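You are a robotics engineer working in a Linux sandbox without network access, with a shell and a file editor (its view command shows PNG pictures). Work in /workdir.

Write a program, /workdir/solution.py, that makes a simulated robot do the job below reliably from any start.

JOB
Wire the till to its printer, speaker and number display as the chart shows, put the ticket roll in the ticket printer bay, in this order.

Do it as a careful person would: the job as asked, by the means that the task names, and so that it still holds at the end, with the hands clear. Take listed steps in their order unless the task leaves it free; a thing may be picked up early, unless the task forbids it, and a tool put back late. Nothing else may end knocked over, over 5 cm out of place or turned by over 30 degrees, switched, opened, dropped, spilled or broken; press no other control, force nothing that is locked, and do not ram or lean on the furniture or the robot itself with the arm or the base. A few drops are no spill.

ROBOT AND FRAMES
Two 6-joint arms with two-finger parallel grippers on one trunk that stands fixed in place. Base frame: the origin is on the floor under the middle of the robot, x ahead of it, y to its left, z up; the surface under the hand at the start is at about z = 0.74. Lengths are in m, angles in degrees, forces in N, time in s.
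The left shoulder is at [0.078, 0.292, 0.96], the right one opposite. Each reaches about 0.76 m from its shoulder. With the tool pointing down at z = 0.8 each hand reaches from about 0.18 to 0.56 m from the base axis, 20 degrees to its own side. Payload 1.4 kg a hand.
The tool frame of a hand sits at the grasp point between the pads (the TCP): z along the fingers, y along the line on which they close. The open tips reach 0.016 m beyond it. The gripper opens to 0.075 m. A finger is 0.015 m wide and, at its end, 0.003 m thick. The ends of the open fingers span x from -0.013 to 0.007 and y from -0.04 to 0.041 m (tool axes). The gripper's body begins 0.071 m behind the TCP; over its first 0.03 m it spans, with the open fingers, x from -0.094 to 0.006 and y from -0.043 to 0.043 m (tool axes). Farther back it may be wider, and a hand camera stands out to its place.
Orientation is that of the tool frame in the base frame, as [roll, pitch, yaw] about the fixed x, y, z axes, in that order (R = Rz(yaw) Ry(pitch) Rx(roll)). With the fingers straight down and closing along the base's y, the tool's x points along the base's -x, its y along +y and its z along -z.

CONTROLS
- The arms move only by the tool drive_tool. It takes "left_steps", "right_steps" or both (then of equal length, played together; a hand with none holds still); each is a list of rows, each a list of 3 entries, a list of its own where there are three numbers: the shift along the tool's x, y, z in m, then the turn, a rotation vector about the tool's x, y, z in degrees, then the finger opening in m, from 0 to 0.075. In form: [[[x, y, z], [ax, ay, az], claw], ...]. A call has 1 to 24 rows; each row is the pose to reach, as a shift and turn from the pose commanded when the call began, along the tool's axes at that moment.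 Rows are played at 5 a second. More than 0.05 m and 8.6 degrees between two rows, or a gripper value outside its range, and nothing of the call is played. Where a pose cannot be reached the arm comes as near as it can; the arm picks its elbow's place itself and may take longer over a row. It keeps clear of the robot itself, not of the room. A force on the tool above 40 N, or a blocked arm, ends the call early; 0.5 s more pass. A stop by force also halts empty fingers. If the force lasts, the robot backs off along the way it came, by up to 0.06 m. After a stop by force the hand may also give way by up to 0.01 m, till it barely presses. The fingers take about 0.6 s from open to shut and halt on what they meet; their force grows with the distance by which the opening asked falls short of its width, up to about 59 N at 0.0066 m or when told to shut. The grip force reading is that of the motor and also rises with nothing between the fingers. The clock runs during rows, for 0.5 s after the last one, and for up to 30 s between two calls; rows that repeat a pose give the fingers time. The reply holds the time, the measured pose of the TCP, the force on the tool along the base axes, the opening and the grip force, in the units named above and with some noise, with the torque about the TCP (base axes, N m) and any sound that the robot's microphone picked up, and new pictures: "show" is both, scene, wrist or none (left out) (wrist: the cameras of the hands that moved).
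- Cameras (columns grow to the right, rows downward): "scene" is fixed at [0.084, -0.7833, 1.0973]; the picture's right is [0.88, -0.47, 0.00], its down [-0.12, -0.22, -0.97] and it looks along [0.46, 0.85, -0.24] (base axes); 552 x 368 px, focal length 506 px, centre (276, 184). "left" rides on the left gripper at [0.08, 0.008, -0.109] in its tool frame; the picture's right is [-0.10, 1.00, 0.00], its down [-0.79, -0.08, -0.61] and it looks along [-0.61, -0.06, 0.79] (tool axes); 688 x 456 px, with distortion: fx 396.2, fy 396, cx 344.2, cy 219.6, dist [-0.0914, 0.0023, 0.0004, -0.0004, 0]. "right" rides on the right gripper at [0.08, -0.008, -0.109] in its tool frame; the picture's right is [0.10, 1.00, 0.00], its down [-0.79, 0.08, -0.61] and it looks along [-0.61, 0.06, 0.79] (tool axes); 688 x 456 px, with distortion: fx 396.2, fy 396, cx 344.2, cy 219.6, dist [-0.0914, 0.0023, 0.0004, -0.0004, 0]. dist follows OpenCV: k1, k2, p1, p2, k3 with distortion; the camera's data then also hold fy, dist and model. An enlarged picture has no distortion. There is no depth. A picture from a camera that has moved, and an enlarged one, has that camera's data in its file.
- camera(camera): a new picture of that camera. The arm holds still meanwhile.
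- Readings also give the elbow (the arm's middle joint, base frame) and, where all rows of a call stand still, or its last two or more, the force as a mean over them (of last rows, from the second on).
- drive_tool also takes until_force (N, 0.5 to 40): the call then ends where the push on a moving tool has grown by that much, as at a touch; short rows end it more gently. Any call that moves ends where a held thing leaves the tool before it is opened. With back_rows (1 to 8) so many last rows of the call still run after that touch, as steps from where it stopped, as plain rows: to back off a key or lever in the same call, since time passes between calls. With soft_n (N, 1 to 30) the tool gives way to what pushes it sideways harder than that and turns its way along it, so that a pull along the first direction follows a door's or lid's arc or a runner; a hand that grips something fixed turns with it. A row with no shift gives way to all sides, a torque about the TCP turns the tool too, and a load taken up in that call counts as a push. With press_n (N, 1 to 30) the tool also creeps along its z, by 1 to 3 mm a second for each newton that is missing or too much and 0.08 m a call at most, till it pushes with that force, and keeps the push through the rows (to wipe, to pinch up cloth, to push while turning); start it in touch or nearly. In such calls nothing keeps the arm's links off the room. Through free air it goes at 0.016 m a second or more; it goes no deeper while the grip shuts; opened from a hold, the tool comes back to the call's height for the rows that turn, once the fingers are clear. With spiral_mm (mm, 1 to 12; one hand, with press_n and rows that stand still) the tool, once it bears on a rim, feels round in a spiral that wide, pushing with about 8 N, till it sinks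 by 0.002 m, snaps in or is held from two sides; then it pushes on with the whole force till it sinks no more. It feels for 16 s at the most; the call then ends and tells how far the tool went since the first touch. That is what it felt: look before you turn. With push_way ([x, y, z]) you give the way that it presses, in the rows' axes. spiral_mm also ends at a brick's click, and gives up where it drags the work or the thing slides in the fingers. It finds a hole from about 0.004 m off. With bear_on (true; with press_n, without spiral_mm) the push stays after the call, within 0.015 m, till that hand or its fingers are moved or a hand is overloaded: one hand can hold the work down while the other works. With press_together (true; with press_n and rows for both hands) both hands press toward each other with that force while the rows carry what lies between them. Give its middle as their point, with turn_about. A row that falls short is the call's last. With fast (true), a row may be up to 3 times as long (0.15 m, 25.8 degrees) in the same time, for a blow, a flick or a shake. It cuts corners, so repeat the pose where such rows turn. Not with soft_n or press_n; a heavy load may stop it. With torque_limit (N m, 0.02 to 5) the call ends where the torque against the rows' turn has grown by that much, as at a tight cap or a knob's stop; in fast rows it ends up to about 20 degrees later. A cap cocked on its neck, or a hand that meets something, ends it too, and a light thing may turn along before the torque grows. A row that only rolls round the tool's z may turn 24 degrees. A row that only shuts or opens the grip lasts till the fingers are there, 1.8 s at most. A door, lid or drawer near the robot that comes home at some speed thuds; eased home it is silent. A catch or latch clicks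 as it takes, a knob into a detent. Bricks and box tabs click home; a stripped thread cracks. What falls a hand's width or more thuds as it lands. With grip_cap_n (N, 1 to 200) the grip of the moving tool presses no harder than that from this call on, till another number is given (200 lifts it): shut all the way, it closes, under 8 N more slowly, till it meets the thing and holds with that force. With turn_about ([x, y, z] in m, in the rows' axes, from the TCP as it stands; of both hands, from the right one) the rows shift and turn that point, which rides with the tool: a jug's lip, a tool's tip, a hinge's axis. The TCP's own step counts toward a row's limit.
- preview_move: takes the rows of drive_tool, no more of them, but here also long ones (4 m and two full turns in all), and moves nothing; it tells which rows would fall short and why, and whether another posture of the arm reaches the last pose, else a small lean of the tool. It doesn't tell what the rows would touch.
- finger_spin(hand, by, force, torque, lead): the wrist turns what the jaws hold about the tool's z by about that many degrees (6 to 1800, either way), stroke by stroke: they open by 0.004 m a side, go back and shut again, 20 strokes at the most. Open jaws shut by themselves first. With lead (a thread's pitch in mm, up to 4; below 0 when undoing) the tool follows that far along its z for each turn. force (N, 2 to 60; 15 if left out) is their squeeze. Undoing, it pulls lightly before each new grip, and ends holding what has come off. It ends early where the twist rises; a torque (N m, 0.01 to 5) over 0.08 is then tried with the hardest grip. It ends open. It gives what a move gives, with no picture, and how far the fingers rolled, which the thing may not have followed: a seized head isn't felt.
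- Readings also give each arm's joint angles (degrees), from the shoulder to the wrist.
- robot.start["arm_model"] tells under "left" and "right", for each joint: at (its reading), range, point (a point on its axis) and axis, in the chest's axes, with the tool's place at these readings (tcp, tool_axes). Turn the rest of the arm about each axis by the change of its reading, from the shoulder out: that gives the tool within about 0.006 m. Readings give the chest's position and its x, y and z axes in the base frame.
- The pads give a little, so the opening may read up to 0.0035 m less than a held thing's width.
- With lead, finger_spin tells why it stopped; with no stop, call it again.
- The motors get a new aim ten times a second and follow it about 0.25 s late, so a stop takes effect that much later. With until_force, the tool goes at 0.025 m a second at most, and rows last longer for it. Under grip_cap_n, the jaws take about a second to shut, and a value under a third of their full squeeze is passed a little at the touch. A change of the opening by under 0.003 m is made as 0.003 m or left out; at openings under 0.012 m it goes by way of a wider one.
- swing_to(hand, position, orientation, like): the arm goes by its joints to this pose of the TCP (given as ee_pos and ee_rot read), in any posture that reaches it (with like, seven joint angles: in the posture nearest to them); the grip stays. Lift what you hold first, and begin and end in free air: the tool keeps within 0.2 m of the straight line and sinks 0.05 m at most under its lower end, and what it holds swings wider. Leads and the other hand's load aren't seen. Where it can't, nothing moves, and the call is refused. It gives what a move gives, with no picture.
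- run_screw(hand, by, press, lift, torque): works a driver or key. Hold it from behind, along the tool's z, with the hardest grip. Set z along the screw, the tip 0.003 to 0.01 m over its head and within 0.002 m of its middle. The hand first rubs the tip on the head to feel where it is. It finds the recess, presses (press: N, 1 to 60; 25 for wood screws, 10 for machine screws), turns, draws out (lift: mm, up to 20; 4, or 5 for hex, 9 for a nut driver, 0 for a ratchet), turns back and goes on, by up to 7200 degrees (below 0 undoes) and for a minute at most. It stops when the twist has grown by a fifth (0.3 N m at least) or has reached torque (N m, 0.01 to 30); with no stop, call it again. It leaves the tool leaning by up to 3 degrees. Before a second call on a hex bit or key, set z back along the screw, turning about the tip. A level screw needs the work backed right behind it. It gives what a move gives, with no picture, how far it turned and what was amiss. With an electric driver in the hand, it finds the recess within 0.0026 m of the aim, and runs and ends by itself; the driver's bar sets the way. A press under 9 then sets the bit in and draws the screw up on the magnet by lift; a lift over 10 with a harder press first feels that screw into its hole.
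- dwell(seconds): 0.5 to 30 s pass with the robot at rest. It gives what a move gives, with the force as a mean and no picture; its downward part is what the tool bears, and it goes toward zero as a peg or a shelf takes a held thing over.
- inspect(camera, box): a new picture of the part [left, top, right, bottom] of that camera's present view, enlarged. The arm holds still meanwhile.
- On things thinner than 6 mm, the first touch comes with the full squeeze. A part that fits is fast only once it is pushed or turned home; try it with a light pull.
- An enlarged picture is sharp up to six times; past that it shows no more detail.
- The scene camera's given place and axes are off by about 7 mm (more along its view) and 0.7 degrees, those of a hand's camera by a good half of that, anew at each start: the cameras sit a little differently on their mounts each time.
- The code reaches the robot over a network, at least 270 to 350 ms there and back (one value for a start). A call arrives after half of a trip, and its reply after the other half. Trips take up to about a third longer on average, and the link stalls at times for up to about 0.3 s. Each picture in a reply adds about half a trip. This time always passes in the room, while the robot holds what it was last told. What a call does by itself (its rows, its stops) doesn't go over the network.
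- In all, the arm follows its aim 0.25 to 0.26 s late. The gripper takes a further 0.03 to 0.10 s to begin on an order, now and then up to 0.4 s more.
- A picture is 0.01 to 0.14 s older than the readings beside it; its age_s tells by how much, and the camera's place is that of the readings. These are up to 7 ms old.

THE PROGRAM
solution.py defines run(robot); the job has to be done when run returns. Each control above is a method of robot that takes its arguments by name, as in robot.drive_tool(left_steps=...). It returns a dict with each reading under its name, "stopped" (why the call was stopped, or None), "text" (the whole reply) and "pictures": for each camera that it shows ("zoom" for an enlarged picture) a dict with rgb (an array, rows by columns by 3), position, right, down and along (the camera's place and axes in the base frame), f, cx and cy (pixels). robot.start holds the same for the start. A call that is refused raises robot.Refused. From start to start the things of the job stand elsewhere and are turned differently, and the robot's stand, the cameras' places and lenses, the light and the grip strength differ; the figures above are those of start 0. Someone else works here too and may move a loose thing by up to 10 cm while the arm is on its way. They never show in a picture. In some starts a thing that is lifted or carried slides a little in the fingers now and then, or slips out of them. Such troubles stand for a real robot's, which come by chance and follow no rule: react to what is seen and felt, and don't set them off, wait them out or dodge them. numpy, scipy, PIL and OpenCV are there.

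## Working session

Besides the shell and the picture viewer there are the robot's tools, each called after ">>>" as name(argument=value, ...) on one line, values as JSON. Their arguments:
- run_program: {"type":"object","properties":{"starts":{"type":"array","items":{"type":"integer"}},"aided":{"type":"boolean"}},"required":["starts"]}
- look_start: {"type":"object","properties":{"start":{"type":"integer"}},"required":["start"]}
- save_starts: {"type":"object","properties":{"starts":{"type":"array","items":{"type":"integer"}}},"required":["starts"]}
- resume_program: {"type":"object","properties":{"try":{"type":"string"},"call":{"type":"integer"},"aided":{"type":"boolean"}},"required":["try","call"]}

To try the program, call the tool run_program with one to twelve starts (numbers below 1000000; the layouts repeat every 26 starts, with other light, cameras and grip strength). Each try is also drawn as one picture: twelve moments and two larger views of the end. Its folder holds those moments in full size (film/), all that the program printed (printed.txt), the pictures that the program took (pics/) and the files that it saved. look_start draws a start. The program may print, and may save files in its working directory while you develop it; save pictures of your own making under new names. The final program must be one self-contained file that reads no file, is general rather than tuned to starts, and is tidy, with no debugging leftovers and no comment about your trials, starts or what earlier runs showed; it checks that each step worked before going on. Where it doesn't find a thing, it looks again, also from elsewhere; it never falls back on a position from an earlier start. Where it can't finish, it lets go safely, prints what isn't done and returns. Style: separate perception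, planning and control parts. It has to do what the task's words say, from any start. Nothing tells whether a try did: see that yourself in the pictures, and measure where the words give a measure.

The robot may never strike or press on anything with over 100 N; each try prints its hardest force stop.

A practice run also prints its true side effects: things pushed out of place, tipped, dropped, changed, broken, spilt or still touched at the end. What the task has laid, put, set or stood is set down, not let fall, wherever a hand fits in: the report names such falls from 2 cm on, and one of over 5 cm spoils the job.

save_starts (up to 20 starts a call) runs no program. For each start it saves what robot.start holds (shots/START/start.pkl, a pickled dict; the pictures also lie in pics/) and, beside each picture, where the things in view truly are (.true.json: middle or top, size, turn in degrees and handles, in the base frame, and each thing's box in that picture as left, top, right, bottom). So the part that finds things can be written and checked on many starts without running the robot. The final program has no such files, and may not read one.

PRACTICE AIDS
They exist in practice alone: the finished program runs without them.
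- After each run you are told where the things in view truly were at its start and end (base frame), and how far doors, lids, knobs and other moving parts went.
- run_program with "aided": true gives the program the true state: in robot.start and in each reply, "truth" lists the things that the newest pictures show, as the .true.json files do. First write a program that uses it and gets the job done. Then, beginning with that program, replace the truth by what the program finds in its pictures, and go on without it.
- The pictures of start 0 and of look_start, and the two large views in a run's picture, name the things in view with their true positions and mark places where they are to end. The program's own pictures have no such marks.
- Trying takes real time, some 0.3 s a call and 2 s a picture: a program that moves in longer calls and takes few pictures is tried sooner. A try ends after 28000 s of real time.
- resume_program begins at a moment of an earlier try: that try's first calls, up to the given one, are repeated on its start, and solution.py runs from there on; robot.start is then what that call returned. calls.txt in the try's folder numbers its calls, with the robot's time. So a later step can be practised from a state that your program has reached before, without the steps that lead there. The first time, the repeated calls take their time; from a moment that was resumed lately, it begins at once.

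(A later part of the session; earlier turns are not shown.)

```bash
cd /workdir && cat src/90_job.py src/84_plugging.py
```

```text
# ======================================================================================
# The job
# ======================================================================================

def if_possible(action):
    """Does something that the job can go on without."""
    try:
        action()
    except Trouble as trouble:
        print(f"Going on, though {trouble}.")


class Job:
    """Shares the work out between the arms, checks each step and tries again where it has not worked."""

    def __init__(self, robot):
        row = find_row([Picture(data) for data in robot.start["pictures"].values()])
        self.bench, self.setbacks = Bench(), Counter()
        self.arms = [Arm(robot, hand, row, self.bench) for hand in HANDS]

    def use(self, arm):
        """Readies an arm for work: it learns what the other has seen, and the other makes room."""
        for other in self.arms:
            if other is not arm:
                arm.bearings.learn_from(other.bearings)
                if_possible(other.park)
        return arm

    def arm_for(self, port):
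        """The arm to plug into a port: the one that faces it best, till it has failed there a few times."""
        def demerit(arm):
            socket = arm.bearings.socket(port)
            skew = abs(wrapped(heading_of(socket) - arm.planner.azimuth(socket[:3, 3])))
            return not any(arm.planner.plugging_tilts(port)), self.setbacks[arm, port] // 3, skew

        return min(self.arms, key=demerit)

    def find_ends(self, ports):
        """As many loose ends of a lead as it has empty ports, or those that can be found."""
        lead, ends = ports[0].lead, []
        places = ((0.14, 0), (0.24, 0), (0.06, 0), (0.14, 0.15), (0.14, -0.15), (0.32, 0.1), (0.32, -0.1))
        for (back, side), port in itertools.product(places, ports):
            arm = self.use(self.arm_for(port))
            ends += arm.survey(lead, carry(arm.bearings.socket(port), (-back, side, -SOCKET_V * MM)), 0.33)
            ends.sort(key=lambda end: end.plug is None)
            ends = [end for i, end in enumerate(ends)
                    if all(np.linalg.norm(end.middle - other.middle) > 0.05 for other in ends[:i])]
            if len(ends) >= len(ports):
                break
        if not ends:
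            raise Hopeless(f"no loose {lead.colour} plug is to be seen")
        return ends[:len(ports)]

    def pair_up(self, ports, ends):
        """The port to fill next and its loose end, such that the lead's ends move apart and do not cross."""
        def distance(port, end):
            return np.linalg.norm(self.arms[0].bearings.socket(port)[:3, 3] - end.middle)

        if len(ends) < 2:
            return min(ports, key=lambda port: distance(port, ends[0])), ends[0]
        ends = min(ends, ends[::-1], key=lambda two: np.hypot(*map(distance, ports, two)))
        first = int(distance(ports[1], ends[0]) > distance(ports[0], ends[1]))
        return ports[first], ends[first]

    def wire(self, lead):
        """Plugs in both ends of a lead, and looks at them. Tells whether both are home."""
        ports = Port("till", lead), Port(lead.device, lead)
        unconfirmed = list(ports)
        while unconfirmed and all(sum(self.setbacks[arm, port] for arm in self.arms) < 12 for port in ports):
            empty = [port for port in ports if port not in self.bench.filled]
            port, work = (empty or unconfirmed)[0], None
            try:
                port, end = self.pair_up(empty, self.find_ends(empty)) if empty else (port, None)
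                work = Plugging(self.use(self.arm_for(port)), port)
                if empty:
                    work.plug_in(end)
                    print(f"Plugged {port}.")
                    unconfirmed = list(ports)
                else:
                    work.confirm()
                    unconfirmed.remove(port)
            except Trouble as trouble:
                print(f"Trying again, as {trouble}.")
                self.setbacks[self.arm_for(port), port] += 3 if isinstance(trouble, Hopeless) else 1
                if work:
                    if_possible(work.let_go)
        return not unconfirmed

    def roll_arm(self):
        return min(self.arms, key=lambda arm: (not any(arm.planner.loading_tilts()), arm.hand != "left"))

    def find_roll(self):
        """Looks for the roll, first where it was last known to be, and notes its pose."""
        arm, bench = self.use(self.roll_arm()), self.bench
        seat, lumps = arm.bearings.seat(), []
        last = [] if bench.holder is None else [arm.pose if bench.roll is None else bench.roll, seat]
        views = [((*pose[:2, 3], min(pose[2, 3], seat[2, 3])), 0.25) for pose in last]
        views += [(carry(arm.bearings.device("printer"), (-back, side, ROLL_RADIUS)), 0.34)
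                  for side in (0.14, -0.1, 0.3, -0.35) for back in (0.08, -0.02, 0.18, 0.28)]
        while views:
            target, distance = views.pop(0)
            picture = arm.look_at(np.array(target), distance)
            if picture is None:
                continue
            for finder in (roll_on_table, roll_on_printer):
                roll = finder(picture, arm.bearings)
                if roll is not None:
                    bench.clutter = {lead: lead_points(picture, lead) for lead in LEADS}
                    bench.roll, bench.holder = roll, bench.holder if last else roll
                    return roll
            for lump in lumps_on_table(picture, whiteness(picture, arm.bearings), arm.bearings):
                if all(np.linalg.norm(lump - other) > 0.06 for other in lumps):
                    lumps.append(lump)
                    views.insert(0, (lump, 0.25))
        raise Hopeless("the roll is not to be seen")

    def load_roll(self):
        """Puts the roll in the bay, and looks at it. Tells whether it stands there."""
        setbacks = 0
        while setbacks < 12:
            work = Loading(self.roll_arm())
            try:
                if "printer" not in self.use(work.arm).bearings.studied:
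                    work.arm.study(Port("printer", LEADS[0]))
                roll = self.find_roll()
                if is_seated(roll, work.bearings):
                    return True
                setbacks += 1
                work.load(roll)
            except Trouble as trouble:
                print(f"Trying again, as {trouble}.")
                setbacks += 3 if isinstance(trouble, Hopeless) else 1
                if_possible(work.let_go)
        return False


def run(robot):
    """Does the steps in their order, then goes through them once more to see that each still holds."""
    job = Job(robot)
    steps = [(f"wiring the till to the {lead.device}", partial(job.wire, lead)) for lead in LEADS]
    steps.append(("putting the roll in the bay", job.load_roll))
    if_possible(job.find_roll)
    undone = [name for name, _ in itertools.dropwhile(lambda step: step[1](), steps)]
    undone = undone or [name for name, step in steps if not step()]
    for arm in job.arms:
        if_possible(arm.park)
    print(f"Not done: {', '.join(undone)}." if undone else "The job is done.")


# ======================================================================================
# Control: plugging in
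# ======================================================================================

# How far the arm's links bend, unseen by its readings, for each newton of a push.
GIVE = 0.3 * MM
# How far to the left and up from a socket's middle a plug is aimed, one go after the other.
ASIDES = np.array([(0, 0), (0, 0), (-1.5, 0), (1.5, 0), (0, -1.5), (0, 1.5), (0, 0)]) * MM
# How far a plug may seem to stand out of its socket: at first, and after it has been pushed once and twice more.
SLACKS = np.array([1.8, 3.0, 4.5]) * MM


class Plugging:
    """One hand's work on the plug for one port."""

    def __init__(self, arm, port):
        self.arm, self.port, self.lead = arm, port, port.lead
        self.planner, self.bearings = arm.planner, arm.bearings
        self.held, self.gripped, self.snapped = None, None, False
        self.grips, self.used_spots = [], []

    @property
    def socket(self):
        return self.bearings.socket(self.port)

    def holding(self):
        return self.arm.opening == 0 and -4 * MM < self.arm.reading("width") - self.lead.width < 1.5 * MM

    def sightings(self, end, views):
        """What shows of a loose end, where it lies or has slid to, in views given as (behind, away, swing)."""
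        def distance(other):
            return np.linalg.norm(other.middle - end.middle)

        for behind, away, swing in views:
            target = carry(level_frame(*end.middle[:2], end.heading), (-behind, 0, self.lead.height / 2))
            seen = self.arm.survey(self.lead, target, away, [end.heading + swing * DEG])
            yield from sorted((other for other in seen if distance(other) < 0.08), key=distance)

    def look_over(self, end):
        """The loose end as seen from close by, or None if its plug does not lie flat and in full view."""
        views = (0, 0.2, 0), (0, 0.24, 35), (0, 0.24, -35)
        return next((seen for seen in self.sightings(end, views) if seen.plug is not None), None)

    def trace(self, end):
        """The course of the cable behind a loose end."""
        views = (0.05, 0.3, 0), (0.08, 0.33, 35), (0.0, 0.33, -35)
        course = next((seen.course for seen in self.sightings(end, views) if len(seen.course) >= 4), None)
        if course is None:
            raise Trouble(f"the {self.lead.colour} plug is not where it was")
        return course

    def gets_to(self, pose):
        return self.planner.can_grasp(pose) and self.arm.way_to(shifted(pose, HOVER * UP), then=[pose]) is not None

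    def prepare(self):
        """Measures the socket and finds the grips with which the hand can bring a plug right home in it."""
        def brings_home(grip):
            return self.arm.way_to(self.socket @ frame(None, (-0.035, 0, 0)) @ grip, then=[self.socket @ grip])

        self.arm.study(self.port)
        self.arm.set_fingers(PLUG_OPENING)
        grips = filter(brings_home, map(plug_grip, self.planner.plugging_tilts(self.port)))
        self.grips = list(itertools.islice(grips, 3))
        if not self.grips:
            raise Hopeless(f"the {self.arm.hand} hand cannot reach the socket of the {self.port.device}")

    def plugging_grip(self, plug):
        """A grip that takes the lying plug and brings it home, or None."""
        return next((grip for grip in self.grips if self.gets_to(plug @ grip)), None)

    def spot_for(self, grip, tail=0.03):
        """A new place to lay the plug with this grip, from which it can be taken for plugging in; or None."""
        def serves(spot):
            return (all(apart(spot, used, 0.05) > 0.02 for used in self.used_spots)
                    and self.planner.can_grasp(spot @ grip)
                    and self.plugging_grip(spot) is not None and self.gets_to(spot @ grip))

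        return next(filter(serves, self.planner.staging_spots(self.port, tail)), None)

    def grasp(self, plug):
        self.held = self.gripped = inverse(self.arm.pose) @ plug
        self.arm.set_fingers(0.0)
        self.arm.cargo = carry(self.held, box_corners(self.lead.box))

    def release(self):
        self.arm.set_fingers(self.lead.width + 0.014)
        self.held, self.arm.cargo = None, np.zeros((0, 3))

    def pick(self, plug, grip):
        """Closes in on the plug by sight, grips it and lifts it. Tells whether it was there to take."""
        arm = self.arm
        arm.go(shifted(plug @ grip, HOVER * UP))
        plug = plug_near(arm.look(), self.lead, plug)
        if plug is None:
            return False
        arm.follow([shifted(plug @ grip, 0.012 * UP)], 0.02)
        closer = plug_near(arm.look(), self.lead, plug)
        plug = plug if closer is None else closer
        arm.ease_down(plug @ grip)
        if arm.reading("force")[2] > 8:
            arm.follow([shifted(arm.pose, 1.5 * MM * UP)])
        elif apart(arm.pose, plug @ grip) > 2.2 * MM:
            arm.follow([plug @ grip])
        self.grasp(plug)
        self.held[1, 3] = 0
        if not self.holding():
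            self.release()
        arm.follow([shifted(arm.pose, HOVER * UP)], 0.015)
        return self.held is not None

    def lay_down(self, spot):
        """Lays the held plug on the table, and gives the loose end that it should then be."""
        arm, pose = self.arm, spot @ inverse(self.held)
        arm.go(shifted(pose, HOVER * UP), 0.025)
        lowest = carry(pose, np.vstack([arm.cargo, finger_end(1, self.lead.width)]))[:, 2].min()
        arm.ease_down(shifted(pose, UP * (TABLE_Z + 1 * MM - lowest)))
        self.release()
        arm.follow([shifted(arm.pose, HOVER * UP)], 0.02)
        self.used_spots.append(spot)
        return LooseEnd(carry(spot, self.lead.middle), spot)

    def relay(self, plug):
        """Moves a plug that lies badly to a better place. Gives its end there, or None if it cannot be taken."""
        for grip in from_both_ends(plug_grip, self.lead.middle):
            spot = self.spot_for(grip) if self.gets_to(plug @ grip) else None
            if spot is not None:
                return self.lay_down(spot) if self.pick(plug, grip) else None
        return None

    def take_cable(self, place, grip):
        """Closes in on the cable by sight and grips it. Gives the place as it proved to be."""
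        arm = self.arm
        arm.go(shifted(place @ grip, HOVER * UP))
        along, across, _ = carry(inverse(place), lead_points(arm.look(), self.lead)).T
        across = across[(np.abs(along) < 0.008) & (np.abs(across) < 0.025)]
        if not len(across):
            raise Trouble(f"the {self.lead.colour} lead is not below the fingers")
        place = place @ frame(None, (0, np.median(across), 0))
        arm.follow([shifted(place @ grip, HOVER / 2 * UP)], 0.008)
        arm.ease_down(place @ grip)
        return place

    def tug(self, end):
        """Draws a plug that cannot be taken to a better place by its cable, and gives its end there."""
        holds = self.planner.cable_holds(self.lead, self.trace(end))
        self.arm.set_fingers(PLUG_OPENING)
        for (distance, place), grip in itertools.product(holds, from_both_ends(lead_grip)):
            trailing, drawn = frame(None, (distance, 0, 3 * MM) - self.lead.middle), frame(None, (-0.03, 0, 0.02))
            if self.gets_to(place @ grip) and self.arm.way_to(place @ drawn @ grip):
                spot = self.spot_for(inverse(trailing) @ grip, distance)
                if spot is not None:
                    place = self.take_cable(place, grip)
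                    self.grasp(place @ trailing)
                    self.arm.follow([place @ drawn @ grip], 0.008)
                    return self.lay_down(spot)
        raise Hopeless(f"the {self.arm.hand} hand cannot take the {self.lead.colour} plug")

    def hand_at(self, depth, aside=(0, 0)):
        """The hand's pose with the plug's point so deep in the socket."""
        return self.socket @ frame(None, (depth - self.lead.tip, *aside)) @ inverse(self.held)

    def offset(self):
        """Where the plug's point is in the socket's frame."""
        return carry(inverse(self.socket) @ self.arm.pose @ self.held, self.lead.point)

    def sight(self, wide):
        """Looks at the plug in the fingers and at the socket's label behind it."""
        arm, width = self.arm, self.arm.reading("width")
        if not self.holding():
            raise Trouble(f"the {self.lead.colour} plug has left the fingers")
        if wide:
            self.bearings.glimpse(arm.look(), self.port, width, 7)
        picture = arm.look_closely(carry(arm.pose @ self.held, (0, 0, 0.01)))
        self.bearings.glimpse(picture, self.port, width, 3)
        held = held_plug(picture, self.lead, arm.pose, self.held, width)
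        if held is None or apart(self.gripped, held, 0.03) > 6 * MM:
            raise Trouble(f"the {self.lead.colour} plug has slid in the fingers")
        self.held = held
        if self.planner.hand_room(self.hand_at(self.lead.tip), width) < 4 * MM:
            raise Trouble(f"the {self.lead.colour} plug is held too short to go home")

    def line_up(self, aside):
        """Holds the plug's point just before the socket, so far from its middle."""
        for _ in range(3):
            self.arm.follow([self.hand_at(-4 * MM, aside)], 0.01)
            self.sight(wide=False)
            if np.linalg.norm(self.offset()[1:] - aside) < 1.2 * MM:
                return

    def push(self, depth, force, aside=(0, 0)):
        """Pushes along the socket, aiming at this depth. Tells whether the plug has snapped in."""
        self.arm.press(self.hand_at(depth, aside), carry(self.held, self.lead.point), force * self.socket[:3, 0])
        self.snapped = (self.snapped or "snap" in self.arm.sounds) and "pop" not in self.arm.sounds
        return self.snapped

    def enter(self, aside):
        """Slides the plug's tip into the socket. Tells whether it went in, rather than meeting the rim."""
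        snapped = any(self.push(depth * MM, force, aside) for depth, force in ((2.5, 0), (5.5, 4), (10, 9)))
        return snapped or self.offset()[0] - 9 * GIVE > 0.54 * self.lead.tip

    def push_home(self):
        """Pushes harder and harder till one push after the snap, then eases off. Tells whether it has snapped."""
        home = self.lead.tip + 1 * MM
        for force in range(12, 28, 3):
            last = self.snapped
            self.push(home + (force - 9) * GIVE, force)
            if last and self.snapped or self.arm.reading("force") @ self.socket[:3, 0] < -25:
                break
        return self.push(max(home, self.offset()[0] - force * GIVE), 2.5)

    def back_out(self):
        """Draws the held plug back from the socket, unless it sits deep in it. Tells whether it has come free."""
        depth = self.offset()[0]
        if depth > self.lead.tip:
            return False
        try:
            self.push(min(depth, -8 * MM), 0)
        except Trouble:
            return False
        return self.offset()[0] < -3 * MM

    def leave_plug(self):
        self.release()
        self.planner.bench.filled.add(self.port)
        self.arm.follow([shifted(self.arm.pose, 0.03 * UP - 0.02 * self.socket[:3, 0])], 0.02)

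    def insert(self):
        """Brings the held plug to the socket by sight, pushes it home and lets go of it."""
        self.arm.go(self.hand_at(-0.02), 0.025)
        self.sight(wide=True)
        for attempt, aside in enumerate(ASIDES, 1):
            self.line_up(aside)
            if (self.enter(aside) or attempt == len(ASIDES)) and self.push_home():
                return self.leave_plug()
            if not self.back_out():
                return self.take_anew()
            self.sight(wide=True)
        raise Trouble(f"the {self.lead.colour} plug does not go home")

    def plug_in(self, end):
        """Brings the loose end to lie well, takes its plug and pushes it home."""
        self.prepare()
        missed = False
        for _ in range(6):
            seen = self.look_over(end)
            if seen is None or missed and np.linalg.norm(seen.middle - end.middle) < 0.015:
                end, missed = self.tug(seen or end), False
                continue
            self.arm.set_fingers(PLUG_OPENING)
            grip = self.plugging_grip(seen.plug)
            if grip is not None and self.pick(seen.plug, grip):
                return self.insert()
            laid = self.relay(seen.plug) if grip is None else None
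            end, missed = laid or seen, laid is None
        raise Trouble(f"the {self.lead.colour} plug cannot be brought to lie well")

    def examine(self, slack):
        """How far the plug is seen to stand out of its socket; a view that shows it within the slack settles it."""
        seen = []
        for swing in np.array([0, 30, -30]) * DEG:
            picture = self.arm.look_at(carry(self.socket, self.lead.middle), 0.21, [heading_of(self.socket) + swing])
            out = stands_out(picture, self.lead, self.socket) if picture else None
            if out is not None and out < slack:
                return 0.0
            seen += [] if out is None else [out]
        return min(seen) if len(seen) > 1 else 0.0

    def push_again(self, out):
        """Takes a plug that stands so far out of its socket and pushes it home."""
        self.planner.bench.filled.discard(self.port)
        if out == np.inf:
            raise Trouble(f"the {self.lead.colour} plug is not in the {self.port.device}")
        try:
            self.prepare()
            grip, plug = self.grips[0], self.socket @ frame(None, (-out, 0, 0))
            self.arm.go(shifted(plug @ grip, 0.03 * UP - 0.02 * self.socket[:3, 0]))
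            self.arm.follow([plug @ grip], 0.008)
        finally:
            self.planner.bench.filled.add(self.port)
        self.grasp(plug)
        if self.holding():
            self.push_home()
        self.leave_plug()

    def take_anew(self):
        """Lets go of a plug that sits in the socket but was not heard to snap in, and pushes it with a fresh grip."""
        self.leave_plug()
        self.push_again(self.examine(SLACKS[0]))

    def confirm(self):
        """Looks whether the plug is right home, and pushes it again if it seems to stand out."""
        for slack in SLACKS:
            out = self.examine(slack)
            if out == 0:
                return
            self.push_again(out)
        self.planner.bench.filled.discard(self.port)
        raise Trouble(f"the {self.lead.colour} plug is not home in the {self.port.device}")

    def let_go(self):
        """After trouble: sees to a plug left in the socket, or lays down what is held. The fingers end open."""
        arm = self.arm
        in_hand = self.held is not None and arm.reading("width") > 1 * MM
        try:
            if self.held is not None and np.linalg.norm(self.offset()) < 0.03:
                if not (in_hand and self.back_out()):
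                    return self.take_anew()
                arm.follow([shifted(arm.pose, -0.012 * self.socket[:3, 0])])
            if in_hand and arm.pose[2, 3] > TABLE_Z + 0.03:
                spot = self.spot_for(inverse(self.held))
                self.lay_down(self.planner.staging_spots(self.port, 0.0)[0] if spot is None else spot)
        finally:
            self.release()
            if arm.pose[2, 3] < TABLE_Z + 0.07:
                arm.follow([shifted(arm.pose, HOVER * UP)], 0.02)
```

>>> run_program(starts=[1014,1015,1016,1017,1018,1019,1020,1021,1022,1023,1024,1025], aided=false)

```text
start 1014: the program ran to its end; ended at 497 s after 343 calls; force stops 0; side effects: none; picture: runs/041_start1014/film.png
truly, at the start (base frame, m): blue lead middle [0.355, 0.242, 0.743]; blue plug middle [0.43, 0.139, 0.746], turned -102.0 degrees; blue plug middle [0.465, 0.305, 0.746], turned -102.0 degrees; green lead middle [0.318, -0.036, 0.744]; green plug middle [0.416, -0.01, 0.746], turned -115.0 degrees; green plug middle [0.361, -0.127, 0.746], turned -114.0 degrees; red lead middle [0.335, -0.114, 0.743]; red plug middle [0.448, 0.067, 0.746], turned -86.0 degrees; red plug middle [0.48, -0.275, 0.746], turned -87.0 degrees; ticket roll middle [0.442, 0.464, 0.773], turned -27.0 degrees; ticket printer bay top [0.584, 0.31, 0.82], turned -90.0 degrees; roll holder middle [0.442, 0.464, 0.745], turned -27.0 degrees
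truly, at the end (base frame, m): blue lead middle [0.422, 0.226, 0.767]; blue plug middle [0.506, 0.144, 0.785], turned -85.0 degrees; blue plug middle [0.524, 0.31, 0.785], turned -90.0 degrees; green lead middle [0.448, -0.113, 0.772]; green plug middle [0.525, -0.045, 0.785], turned -85.0 degrees; green plug middle [0.524, -0.18, 0.785], turned -90.0 degrees; red lead middle [0.412, -0.177, 0.762]; red plug middle [0.515, 0.034, 0.785], turned -84.0 degrees; red plug middle [0.522, -0.315, 0.785], turned -90.0 degrees; ticket roll middle [0.585, 0.31, 0.849], turned -91.0 degrees; ticket printer bay top [0.584, 0.31, 0.82], turned -90.0 degrees; roll holder middle [0.441, 0.464, 0.745], turned -27.0 degrees
Plugged the blue lead into the printer.
Plugged the blue lead into the till.
Plugged the green lead into the speaker.
Plugged the green lead into the till.
Plugged the red lead into the display.
Plugged the red lead into the till.
The job is done.

start 1015: the program ran to its end; ended at 554 s after 379 calls; force stops 0; side effects: none; picture: runs/041_start1015/film.png
truly, at the start (base frame, m): blue lead middle [0.395, 0.258, 0.743]; blue plug middle [0.465, 0.151, 0.746], turned -105.0 degrees; blue plug middle [0.509, 0.316, 0.746], turned -105.0 degrees; green lead middle [0.353, -0.106, 0.743]; green plug middle [0.425, -0.034, 0.746], turned -85.0 degrees; green plug middle [0.437, -0.163, 0.746], turned -85.0 degrees; red lead middle [0.213, -0.141, 0.72]; red plug middle [0.344, 0.022, 0.746], turned -94.0 degrees; red plug middle [0.322, -0.321, 0.747], turned -93.0 degrees; ticket roll middle [0.495, 0.435, 0.773], turned 15.0 degrees; ticket printer bay top [0.584, 0.21, 0.82], turned -90.0 degrees; roll holder middle [0.495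, 0.435, 0.745], turned 15.0 degrees
truly, at the end (base frame, m): blue lead middle [0.42, 0.122, 0.768]; blue plug middle [0.499, 0.032, 0.785], turned -85.0 degrees; blue plug middle [0.523, 0.21, 0.785], turned -90.0 degrees; green lead middle [0.442, -0.222, 0.777]; green plug middle [0.516, -0.157, 0.785], turned -85.0 degrees; green plug middle [0.524, -0.28, 0.785], turned -90.0 degrees; red lead middle [0.386, -0.254, 0.757]; red plug middle [0.506, -0.077, 0.785], turned -85.0 degrees; red plug middle [0.522, -0.415, 0.785], turned -90.0 degrees; ticket roll middle [0.584, 0.208, 0.849], turned -91.0 degrees; ticket printer bay top [0.584, 0.21, 0.82], turned -90.0 degrees; roll holder middle [0.496, 0.435, 0.745], turned 15.0 degrees
Plugged the blue lead into the till.
Plugged the blue lead into the printer.
Plugged the green lead into the speaker.
Plugged the green lead into the till.
Plugged the red lead into the display.
Plugged the red lead into the till.
The job is done.

start 1016: the program ran to its end; ended at 522 s after 354 calls; force stops 0; side effects: none; picture: runs/041_start1016/film.png
truly, at the start (base frame, m): blue lead middle [0.3, 0.289, 0.743]; blue plug middle [0.378, 0.188, 0.746], turned -100.0 degrees; blue plug middle [0.409, 0.355, 0.746], turned -101.0 degrees; green lead middle [0.334, -0.162, 0.743]; green plug middle [0.372, -0.068, 0.746], turned -62.0 degrees; green plug middle [0.433, -0.183, 0.746], turned -62.0 degrees; red lead middle [0.28, -0.154, 0.742]; red plug middle [0.399, 0.025, 0.746], turned -87.0 degrees; red plug middle [0.417, -0.32, 0.746], turned -87.0 degrees; ticket roll middle [0.448, 0.442, 0.773], turned 132.0 degrees; ticket printer bay top [0.534, 0.31, 0.82], turned -90.0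 degrees; roll holder middle [0.449, 0.442, 0.745], turned 132.0 degrees; cream till middle [0.642, 0.038, 0.808], turned -96.0 degrees
truly, at the end (base frame, m): blue lead middle [0.383, 0.23, 0.766]; blue plug middle [0.48, 0.146, 0.785], turned -96.0 degrees; blue plug middle [0.474, 0.31, 0.785], turned -90.0 degrees; green lead middle [0.392, -0.111, 0.777]; green plug middle [0.46, -0.043, 0.785], turned -96.0 degrees; green plug middle [0.474, -0.18, 0.785], turned -90.0 degrees; red lead middle [0.347, -0.134, 0.757]; red plug middle [0.467, 0.037, 0.785], turned -96.0 degrees; red plug middle [0.472, -0.315, 0.785], turned -90.0 degrees; ticket roll middle [0.536, 0.311, 0.849], turned 90.0 degrees; ticket printer bay top [0.534, 0.31, 0.82], turned -90.0 degrees; roll holder middle [0.449, 0.442, 0.745], turned 132.0 degrees
Plugged the blue lead into the till.
Plugged the blue lead into the printer.
Plugged the green lead into the till.
Plugged the green lead into the speaker.
Plugged the red lead into the till.
Plugged the red lead into the display.
The job is done.

start 1017: the program ran to its end; ended at 518 s after 355 calls; force stops 0; side effects: none; picture: runs/041_start1017/film.png
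truly, at the start (base frame, m): blue lead middle [0.308, -0.029, 0.743]; blue plug middle [0.394, -0.124, 0.746], turned -96.0 degrees; blue plug middle [0.412, 0.045, 0.746], turned -96.0 degrees; green lead middle [0.314, -0.271, 0.743]; green plug middle [0.351, -0.176, 0.746], turned -61.0 degrees; green plug middle [0.412, -0.293, 0.746], turned -62.0 degrees; red lead middle [0.265, -0.351, 0.742]; red plug middle [0.423, -0.205, 0.746], turned -97.0 degrees; red plug middle [0.36, -0.543, 0.746], turned -100.0 degrees; ticket roll middle [0.332, 0.216, 0.773], turned -68.0 degrees; ticket printer bay top [0.534, 0.06, 0.82], turned -90.0 degrees; roll holder middle [0.331, 0.216, 0.745], turned -68.0 degrees; cream till middle [0.647, -0.198, 0.808], turned -92.0 degrees
truly, at the end (base frame, m): blue lead middle [0.382, -0.021, 0.766]; blue plug middle [0.478, -0.102, 0.785], turned -92.0 degrees; blue plug middle [0.473, 0.06, 0.785], turned -90.0 degrees; green lead middle [0.397, -0.36, 0.777]; green plug middle [0.472, -0.292, 0.785], turned -92.0 degrees; green plug middle [0.474, -0.43, 0.785], turned -90.0 degrees; red lead middle [0.348, -0.385, 0.757]; red plug middle [0.472, -0.212, 0.785], turned -92.0 degrees; red plug middle [0.472, -0.565, 0.785], turned -90.0 degrees; ticket roll middle [0.533, 0.06, 0.849], turned -90.0 degrees; ticket printer bay top [0.534, 0.06, 0.82], turned -90.0 degrees; roll holder middle [0.331, 0.217, 0.745], turned -68.0 degrees; cream till middle [0.647, -0.198, 0.808], turned -92.0 degrees
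Plugged the blue lead into the printer.
Plugged the blue lead into the till.
Plugged the green lead into the speaker.
Plugged the green lead into the till.
Plugged the red lead into the till.
Plugged the red lead into the display.
The job is done.

start 1018: the program ran to its end; ended at 499 s after 348 calls; force stops 0; side effects: none; picture: runs/041_start1018/film.png
truly, at the start (base frame, m): blue lead middle [0.331, 0.229, 0.743]; blue plug middle [0.417, 0.134, 0.746], turned -96.0 degrees; blue plug middle [0.436, 0.303, 0.746], turned -96.0 degrees; green lead middle [0.338, -0.155, 0.743]; green plug middle [0.399, -0.074, 0.746], turned -77.0 degrees; green plug middle [0.428, -0.201, 0.746], turned -77.0 degrees; red lead middle [0.294, -0.169, 0.742]; red plug middle [0.43, -0.002, 0.746], turned -93.0 degrees; red plug middle [0.415, -0.347, 0.746], turned -93.0 degrees; ticket roll middle [0.441, 0.448, 0.773], turned -103.0 degrees; ticket printer bay top [0.534, 0.26, 0.82], turned -90.0 degrees; roll holder middle [0.441, 0.448, 0.745], turned -103.0 degrees
truly, at the end (base frame, m): blue lead middle [0.397, 0.17, 0.767]; blue plug middle [0.504, 0.085, 0.785], turned -94.0 degrees; blue plug middle [0.474, 0.26, 0.785], turned -90.0 degrees; green lead middle [0.405, -0.163, 0.777]; green plug middle [0.474, -0.23, 0.785], turned -90.0 degrees; red lead middle [0.357, -0.19, 0.757]; red plug middle [0.494, -0.025, 0.785], turned -95.0 degrees; red plug middle [0.472, -0.365, 0.785], turned -90.0 degrees; ticket roll middle [0.535, 0.26, 0.849], turned -90.0 degrees; ticket printer bay top [0.534, 0.26, 0.82], turned -90.0 degrees; roll holder middle [0.441, 0.448, 0.745], turned -103.0 degrees
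Plugged the blue lead into the till.
Plugged the blue lead into the printer.
Plugged the green lead into the speaker.
Plugged the green lead into the till.
Plugged the red lead into the display.
Plugged the red lead into the till.
The job is done.

start 1019: the program ran to its end; ended at 532 s after 365 calls; force stops 0; side effects: none; picture: runs/041_start1019/film.png
truly, at the start (base frame, m): blue lead middle [0.363, 0.193, 0.743]; blue plug middle [0.484, 0.153, 0.746], turned -66.0 degrees; blue plug middle [0.416, 0.309, 0.746], turned -66.0 degrees; green lead middle [0.363, 0.006, 0.743]; green plug middle [0.458, 0.041, 0.746], turned -110.0 degrees; green plug middle [0.415, -0.081, 0.746], turned -110.0 degrees; red lead middle [0.229, -0.079, 0.731]; red plug middle [0.341, 0.103, 0.746], turned -86.0 degrees; red plug middle [0.366, -0.241, 0.746], turned -86.0 degrees; ticket roll middle [0.437, 0.485, 0.773], turned 52.0 degrees; roll holder middle [0.437, 0.485, 0.745], turned 52.0 degrees
truly, at the end (base frame, m): blue lead middle [0.433, 0.27, 0.767]; blue plug middle [0.526, 0.188, 0.785], turned -85.0 degrees; blue plug middle [0.523, 0.36, 0.785], turned -90.0 degrees; green lead middle [0.457, -0.065, 0.777]; green plug middle [0.544, -0.001, 0.785], turned -85.0 degrees; green plug middle [0.524, -0.13, 0.785], turned -90.0 degrees; red lead middle [0.401, -0.098, 0.757]; red plug middle [0.534, 0.078, 0.785], turned -85.0 degrees; red plug middle [0.522, -0.265, 0.785], turned -90.0 degrees; ticket roll middle [0.585, 0.36, 0.849], turned 91.0 degrees; ticket printer bay top [0.584, 0.36, 0.82], turned -90.0 degrees; roll holder middle [0.437, 0.484, 0.745], turned 52.0 degrees
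Plugged the blue lead into the printer.
Plugged the blue lead into the till.
Plugged the green lead into the speaker.
Plugged the green lead into the till.
Plugged the red lead into the display.
Plugged the red lead into the till.
The job is done.

start 1020: the program ran to its end; ended at 508 s after 345 calls; force stops 0; side effects: none; picture: runs/041_start1020/film.png
truly, at the start (base frame, m): blue lead middle [0.358, 0.087, 0.743]; blue plug middle [0.419, -0.025, 0.746], turned -110.0 degrees; blue plug middle [0.476, 0.135, 0.746], turned -110.0 degrees; green lead middle [0.336, -0.154, 0.743]; green plug middle [0.436, -0.137, 0.746], turned -121.0 degrees; green plug middle [0.369, -0.249, 0.746], turned -121.0 degrees; red lead middle [0.302, -0.231, 0.742]; red plug middle [0.452, -0.078, 0.746], turned -98.0 degrees; red plug middle [0.406, -0.42, 0.746], turned -98.0 degrees; ticket roll middle [0.489, 0.343, 0.773], turned 85.0 degrees; ticket printer bay top [0.584, 0.21, 0.82], turned -90.0 degrees; roll holder middle [0.49, 0.343, 0.745], turned 85.0 degrees; cream till middle [0.674, -0.049, 0.808], turned -88.0 degrees
truly, at the end (base frame, m): blue lead middle [0.419, 0.125, 0.767]; blue plug middle [0.499, 0.035, 0.785], turned -88.0 degrees; blue plug middle [0.524, 0.21, 0.785], turned -90.0 degrees; green lead middle [0.437, -0.221, 0.777]; green plug middle [0.505, -0.155, 0.785], turned -88.0 degrees; green plug middle [0.524, -0.28, 0.785], turned -90.0 degrees; red lead middle [0.384, -0.247, 0.757]; red plug middle [0.501, -0.075, 0.785], turned -88.0 degrees; red plug middle [0.522, -0.415, 0.785], turned -90.0 degrees; ticket roll middle [0.585, 0.211, 0.849], turned 90.0 degrees; ticket printer bay top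 [0.584, 0.21, 0.82], turned -90.0 degrees; roll holder middle [0.49, 0.342, 0.745], turned 85.0 degrees
Plugged the blue lead into the printer.
Plugged the blue lead into the till.
Plugged the green lead into the till.
Plugged the green lead into the speaker.
Plugged the red lead into the till.
Plugged the red lead into the display.
The job is done.

start 1021: the program ran to its end; ended at 495 s after 342 calls; force stops 0; side effects: none; picture: runs/041_start1021/film.png
truly, at the start (base frame, m): blue lead middle [0.285, 0.135, 0.743]; blue plug middle [0.355, 0.028, 0.746], turned -105.0 degrees; blue plug middle [0.399, 0.192, 0.746], turned -105.0 degrees; green lead middle [0.275, -0.25, 0.743]; green plug middle [0.325, -0.162, 0.746], turned -70.0 degrees; green plug middle [0.37, -0.284, 0.746], turned -70.0 degrees; red lead middle [0.281, -0.271, 0.742]; red plug middle [0.418, -0.106, 0.746], turned -93.0 degrees; red plug middle [0.4, -0.45, 0.746], turned -93.0 degrees; ticket roll middle [0.501, 0.416, 0.773], turned 102.0 degrees; ticket printer bay top [0.534, 0.16, 0.82], turned -90.0 degrees; roll holder middle [0.502, 0.416, 0.745], turned 102.0 degrees; cream till middle [0.643, -0.121, 0.808], turned -97.0 degrees
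truly, at the end (base frame, m): blue lead middle [0.385, 0.077, 0.767]; blue plug middle [0.483, -0.011, 0.785], turned -97.0 degrees; blue plug middle [0.473, 0.16, 0.785], turned -90.0 degrees; green lead middle [0.391, -0.263, 0.777]; green plug middle [0.46, -0.199, 0.785], turned -97.0 degrees; green plug middle [0.474, -0.33, 0.785], turned -90.0 degrees; red lead middle [0.346, -0.289, 0.757]; red plug middle [0.467, -0.12, 0.785], turned -97.0 degrees; red plug middle [0.472, -0.465, 0.785], turned -90.0 degrees; ticket roll middle [0.535, 0.161, 0.849], turned 90.0 degrees; ticket printer bay top [0.534, 0.16, 0.82], turned -90.0 degrees; roll holder middle [0.502, 0.416, 0.745], turned 102.0 degrees
Plugged the blue lead into the till.
Plugged the blue lead into the printer.
Plugged the green lead into the speaker.
Plugged the green lead into the till.
Plugged the red lead into the display.
Plugged the red lead into the till.
The job is done.

start 1022: the program ran to its end; ended at 532 s after 375 calls; force stops 0; side effects: none; picture: runs/041_start1022/film.png
truly, at the start (base frame, m): blue lead middle [0.34, 0.32, 0.743]; blue plug middle [0.442, 0.244, 0.746], turned -85.0 degrees; blue plug middle [0.427, 0.413, 0.746], turned -85.0 degrees; green lead middle [0.38, -0.064, 0.743]; green plug middle [0.444, 0.014, 0.746], turned -80.0 degrees; green plug middle [0.468, -0.114, 0.746], turned -80.0 degrees; red lead middle [0.299, -0.069, 0.742]; red plug middle [0.404, 0.118, 0.746], turned -83.0 degrees; red plug middle [0.449, -0.224, 0.746], turned -83.0 degrees; ticket roll middle [0.445, 0.479, 0.773], turned 158.0 degrees; ticket printer bay top [0.584, 0.36, 0.82], turned -90.0 degrees; roll holder middle [0.445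, 0.48, 0.745], turned 158.0 degrees; cream till middle [0.671, 0.103, 0.808], turned -89.0 degrees
truly, at the end (base frame, m): blue lead middle [0.418, 0.278, 0.767]; blue plug middle [0.497, 0.19, 0.785], turned -89.0 degrees; blue plug middle [0.524, 0.36, 0.785], turned -90.0 degrees; green plug middle [0.524, -0.13, 0.785], turned -90.0 degrees; red lead middle [0.383, -0.098, 0.757]; red plug middle [0.497, 0.079, 0.785], turned -89.0 degrees; red plug middle [0.522, -0.265, 0.785], turned -90.0 degrees; ticket roll middle [0.587, 0.359, 0.849], turned 89.0 degrees; ticket printer bay top [0.584, 0.36, 0.82], turned -90.0 degrees; roll holder middle [0.445, 0.48, 0.745], turned 158.0 degrees
Plugged the blue lead into the till.
Plugged the blue lead into the printer.
Plugged the green lead into the speaker.
Plugged the green lead into the till.
Plugged the red lead into the display.
Plugged the red lead into the till.
The job is done.

start 1023: the program ran to its end; ended at 509 s after 347 calls; force stops 0; side effects: none; picture: runs/041_start1023/film.png
truly, at the start (base frame, m): blue lead middle [0.356, 0.072, 0.743]; blue plug middle [0.471, 0.017, 0.746], turned -74.0 degrees; blue plug middle [0.424, 0.18, 0.746], turned -74.0 degrees; green lead middle [0.363, -0.203, 0.743]; green plug middle [0.43, -0.128, 0.746], turned -82.0 degrees; green plug middle [0.449, -0.257, 0.746], turned -82.0 degrees; red lead middle [0.299, -0.21, 0.742]; red plug middle [0.411, -0.026, 0.746], turned -85.0 degrees; red plug middle [0.443, -0.369, 0.746], turned -85.0 degrees; ticket roll middle [0.449, 0.293, 0.773], turned 7.0 degrees; ticket printer bay top [0.584, 0.21, 0.82], turned -90.0 degrees; roll holder middle [0.449, 0.293,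 0.745], turned 7.0 degrees; cream till middle [0.684, -0.037, 0.808], turned -87.0 degrees
truly, at the end (base frame, m): blue lead middle [0.422, 0.129, 0.766]; blue plug middle [0.508, 0.045, 0.785], turned -87.0 degrees; blue plug middle [0.524, 0.21, 0.785], turned -90.0 degrees; green lead middle [0.444, -0.215, 0.777]; green plug middle [0.517, -0.144, 0.785], turned -87.0 degrees; green plug middle [0.524, -0.28, 0.785], turned -90.0 degrees; red lead middle [0.391, -0.245, 0.757]; red plug middle [0.511, -0.064, 0.785], turned -87.0 degrees; red plug middle [0.522, -0.415, 0.785], turned -90.0 degrees; ticket roll middle [0.585, 0.21, 0.849], turned 90.0 degrees; ticket printer bay top [0.584, 0.21, 0.82], turned -90.0 degrees; roll holder middle [0.449, 0.293, 0.745], turned 7.0 degrees
Plugged the blue lead into the printer.
Plugged the blue lead into the till.
Plugged the green lead into the speaker.
Plugged the green lead into the till.
Plugged the red lead into the display.
Plugged the red lead into the till.
The job is done.

start 1024: the program ran to its end; ended at 573 s after 406 calls; force stops 0; side effects: none; picture: runs/041_start1024/film.png
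truly, at the start (base frame, m): blue lead middle [0.311, 0.118, 0.743]; blue plug middle [0.377, 0.008, 0.746], turned -107.0 degrees; blue plug middle [0.427, 0.171, 0.746], turned -107.0 degrees; green lead middle [0.221, -0.184, 0.744]; green plug middle [0.244, -0.082, 0.746], turned -50.0 degrees; green plug middle [0.318, -0.189, 0.746], turned -50.0 degrees; red lead middle [0.244, -0.246, 0.742]; red plug middle [0.393, -0.092, 0.746], turned -98.0 degrees; red plug middle [0.347, -0.434, 0.746], turned -98.0 degrees; ticket roll middle [0.31, 0.407, 0.773], turned 13.0 degrees; roll holder middle [0.31, 0.406, 0.745], turned 13.0 degrees
truly, at the end (base frame, m): blue lead middle [0.374, 0.077, 0.766]; blue plug middle [0.46, -0.004, 0.785], turned -84.0 degrees; green lead middle [0.4, -0.263, 0.777]; green plug middle [0.479, -0.193, 0.785], turned -84.0 degrees; green plug middle [0.474, -0.33, 0.785], turned -90.0 degrees; red lead middle [0.345, -0.296, 0.757]; red plug middle [0.469, -0.113, 0.785], turned -84.0 degrees; red plug middle [0.472, -0.465, 0.785], turned -90.0 degrees; ticket roll middle [0.534, 0.159, 0.849], turned -90.0 degrees; ticket printer bay top [0.534, 0.16, 0.82], turned -90.0 degrees; roll holder middle [0.309, 0.406, 0.745], turned 13.0 degrees
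Plugged the blue lead into the printer.
Plugged the blue lead into the till.
Plugged the green lead into the speaker.
Trying again, as the green plug has slid in the fingers.
Plugged the green lead into the till.
Plugged the red lead into the display.
Plugged the red lead into the till.
The job is done.

start 1025: the program ran to its end; ended at 576 s after 388 calls; force stops 0; side effects: none; picture: runs/041_start1025/film.png
truly, at the start (base frame, m): blue lead middle [0.341, 0.206, 0.743]; blue plug middle [0.453, 0.144, 0.746], turned -77.0 degrees; blue plug middle [0.415, 0.31, 0.746], turned -77.0 degrees; green lead middle [0.343, -0.042, 0.743]; green plug middle [0.4, 0.042, 0.746], turned -74.0 degrees; green plug middle [0.436, -0.083, 0.746], turned -74.0 degrees; red lead middle [0.291, -0.051, 0.743]; red plug middle [0.386, 0.144, 0.747], turned -78.0 degrees; red plug middle [0.448, -0.198, 0.746], turned -80.0 degrees; ticket roll middle [0.554, 0.474, 0.773], turned -10.0 degrees; ticket printer bay top [0.584, 0.36, 0.82], turned -90.0 degrees; roll holder middle [0.554, 0.474, 0.745], turned -10.0 degrees; cream till middle [0.676, 0.109, 0.808], turned -88.0 degrees
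truly, at the end (base frame, m): blue lead middle [0.421, 0.279, 0.761]; blue plug middle [0.5, 0.194, 0.785], turned -88.0 degrees; blue plug middle [0.524, 0.36, 0.785], turned -90.0 degrees; green lead middle [0.439, -0.066, 0.777]; green plug middle [0.524, -0.13, 0.785], turned -90.0 degrees; red lead middle [0.387, -0.096, 0.757]; red plug middle [0.502, 0.084, 0.785], turned -88.0 degrees; red plug middle [0.522, -0.265, 0.785], turned -90.0 degrees; ticket roll middle [0.584, 0.36, 0.849], turned -90.0 degrees; ticket printer bay top [0.584, 0.36, 0.82], turned -90.0 degrees; roll holder middle [0.554, 0.474, 0.745], turned -10.0 degrees
Plugged the blue lead into the printer.
Plugged the blue lead into the till.
Plugged the green lead into the speaker.
Plugged the green lead into the till.
Plugged the red lead into the display.
Trying again, as the red plug has slid in the fingers.
Plugged the red lead into the till.
The job is done.
```

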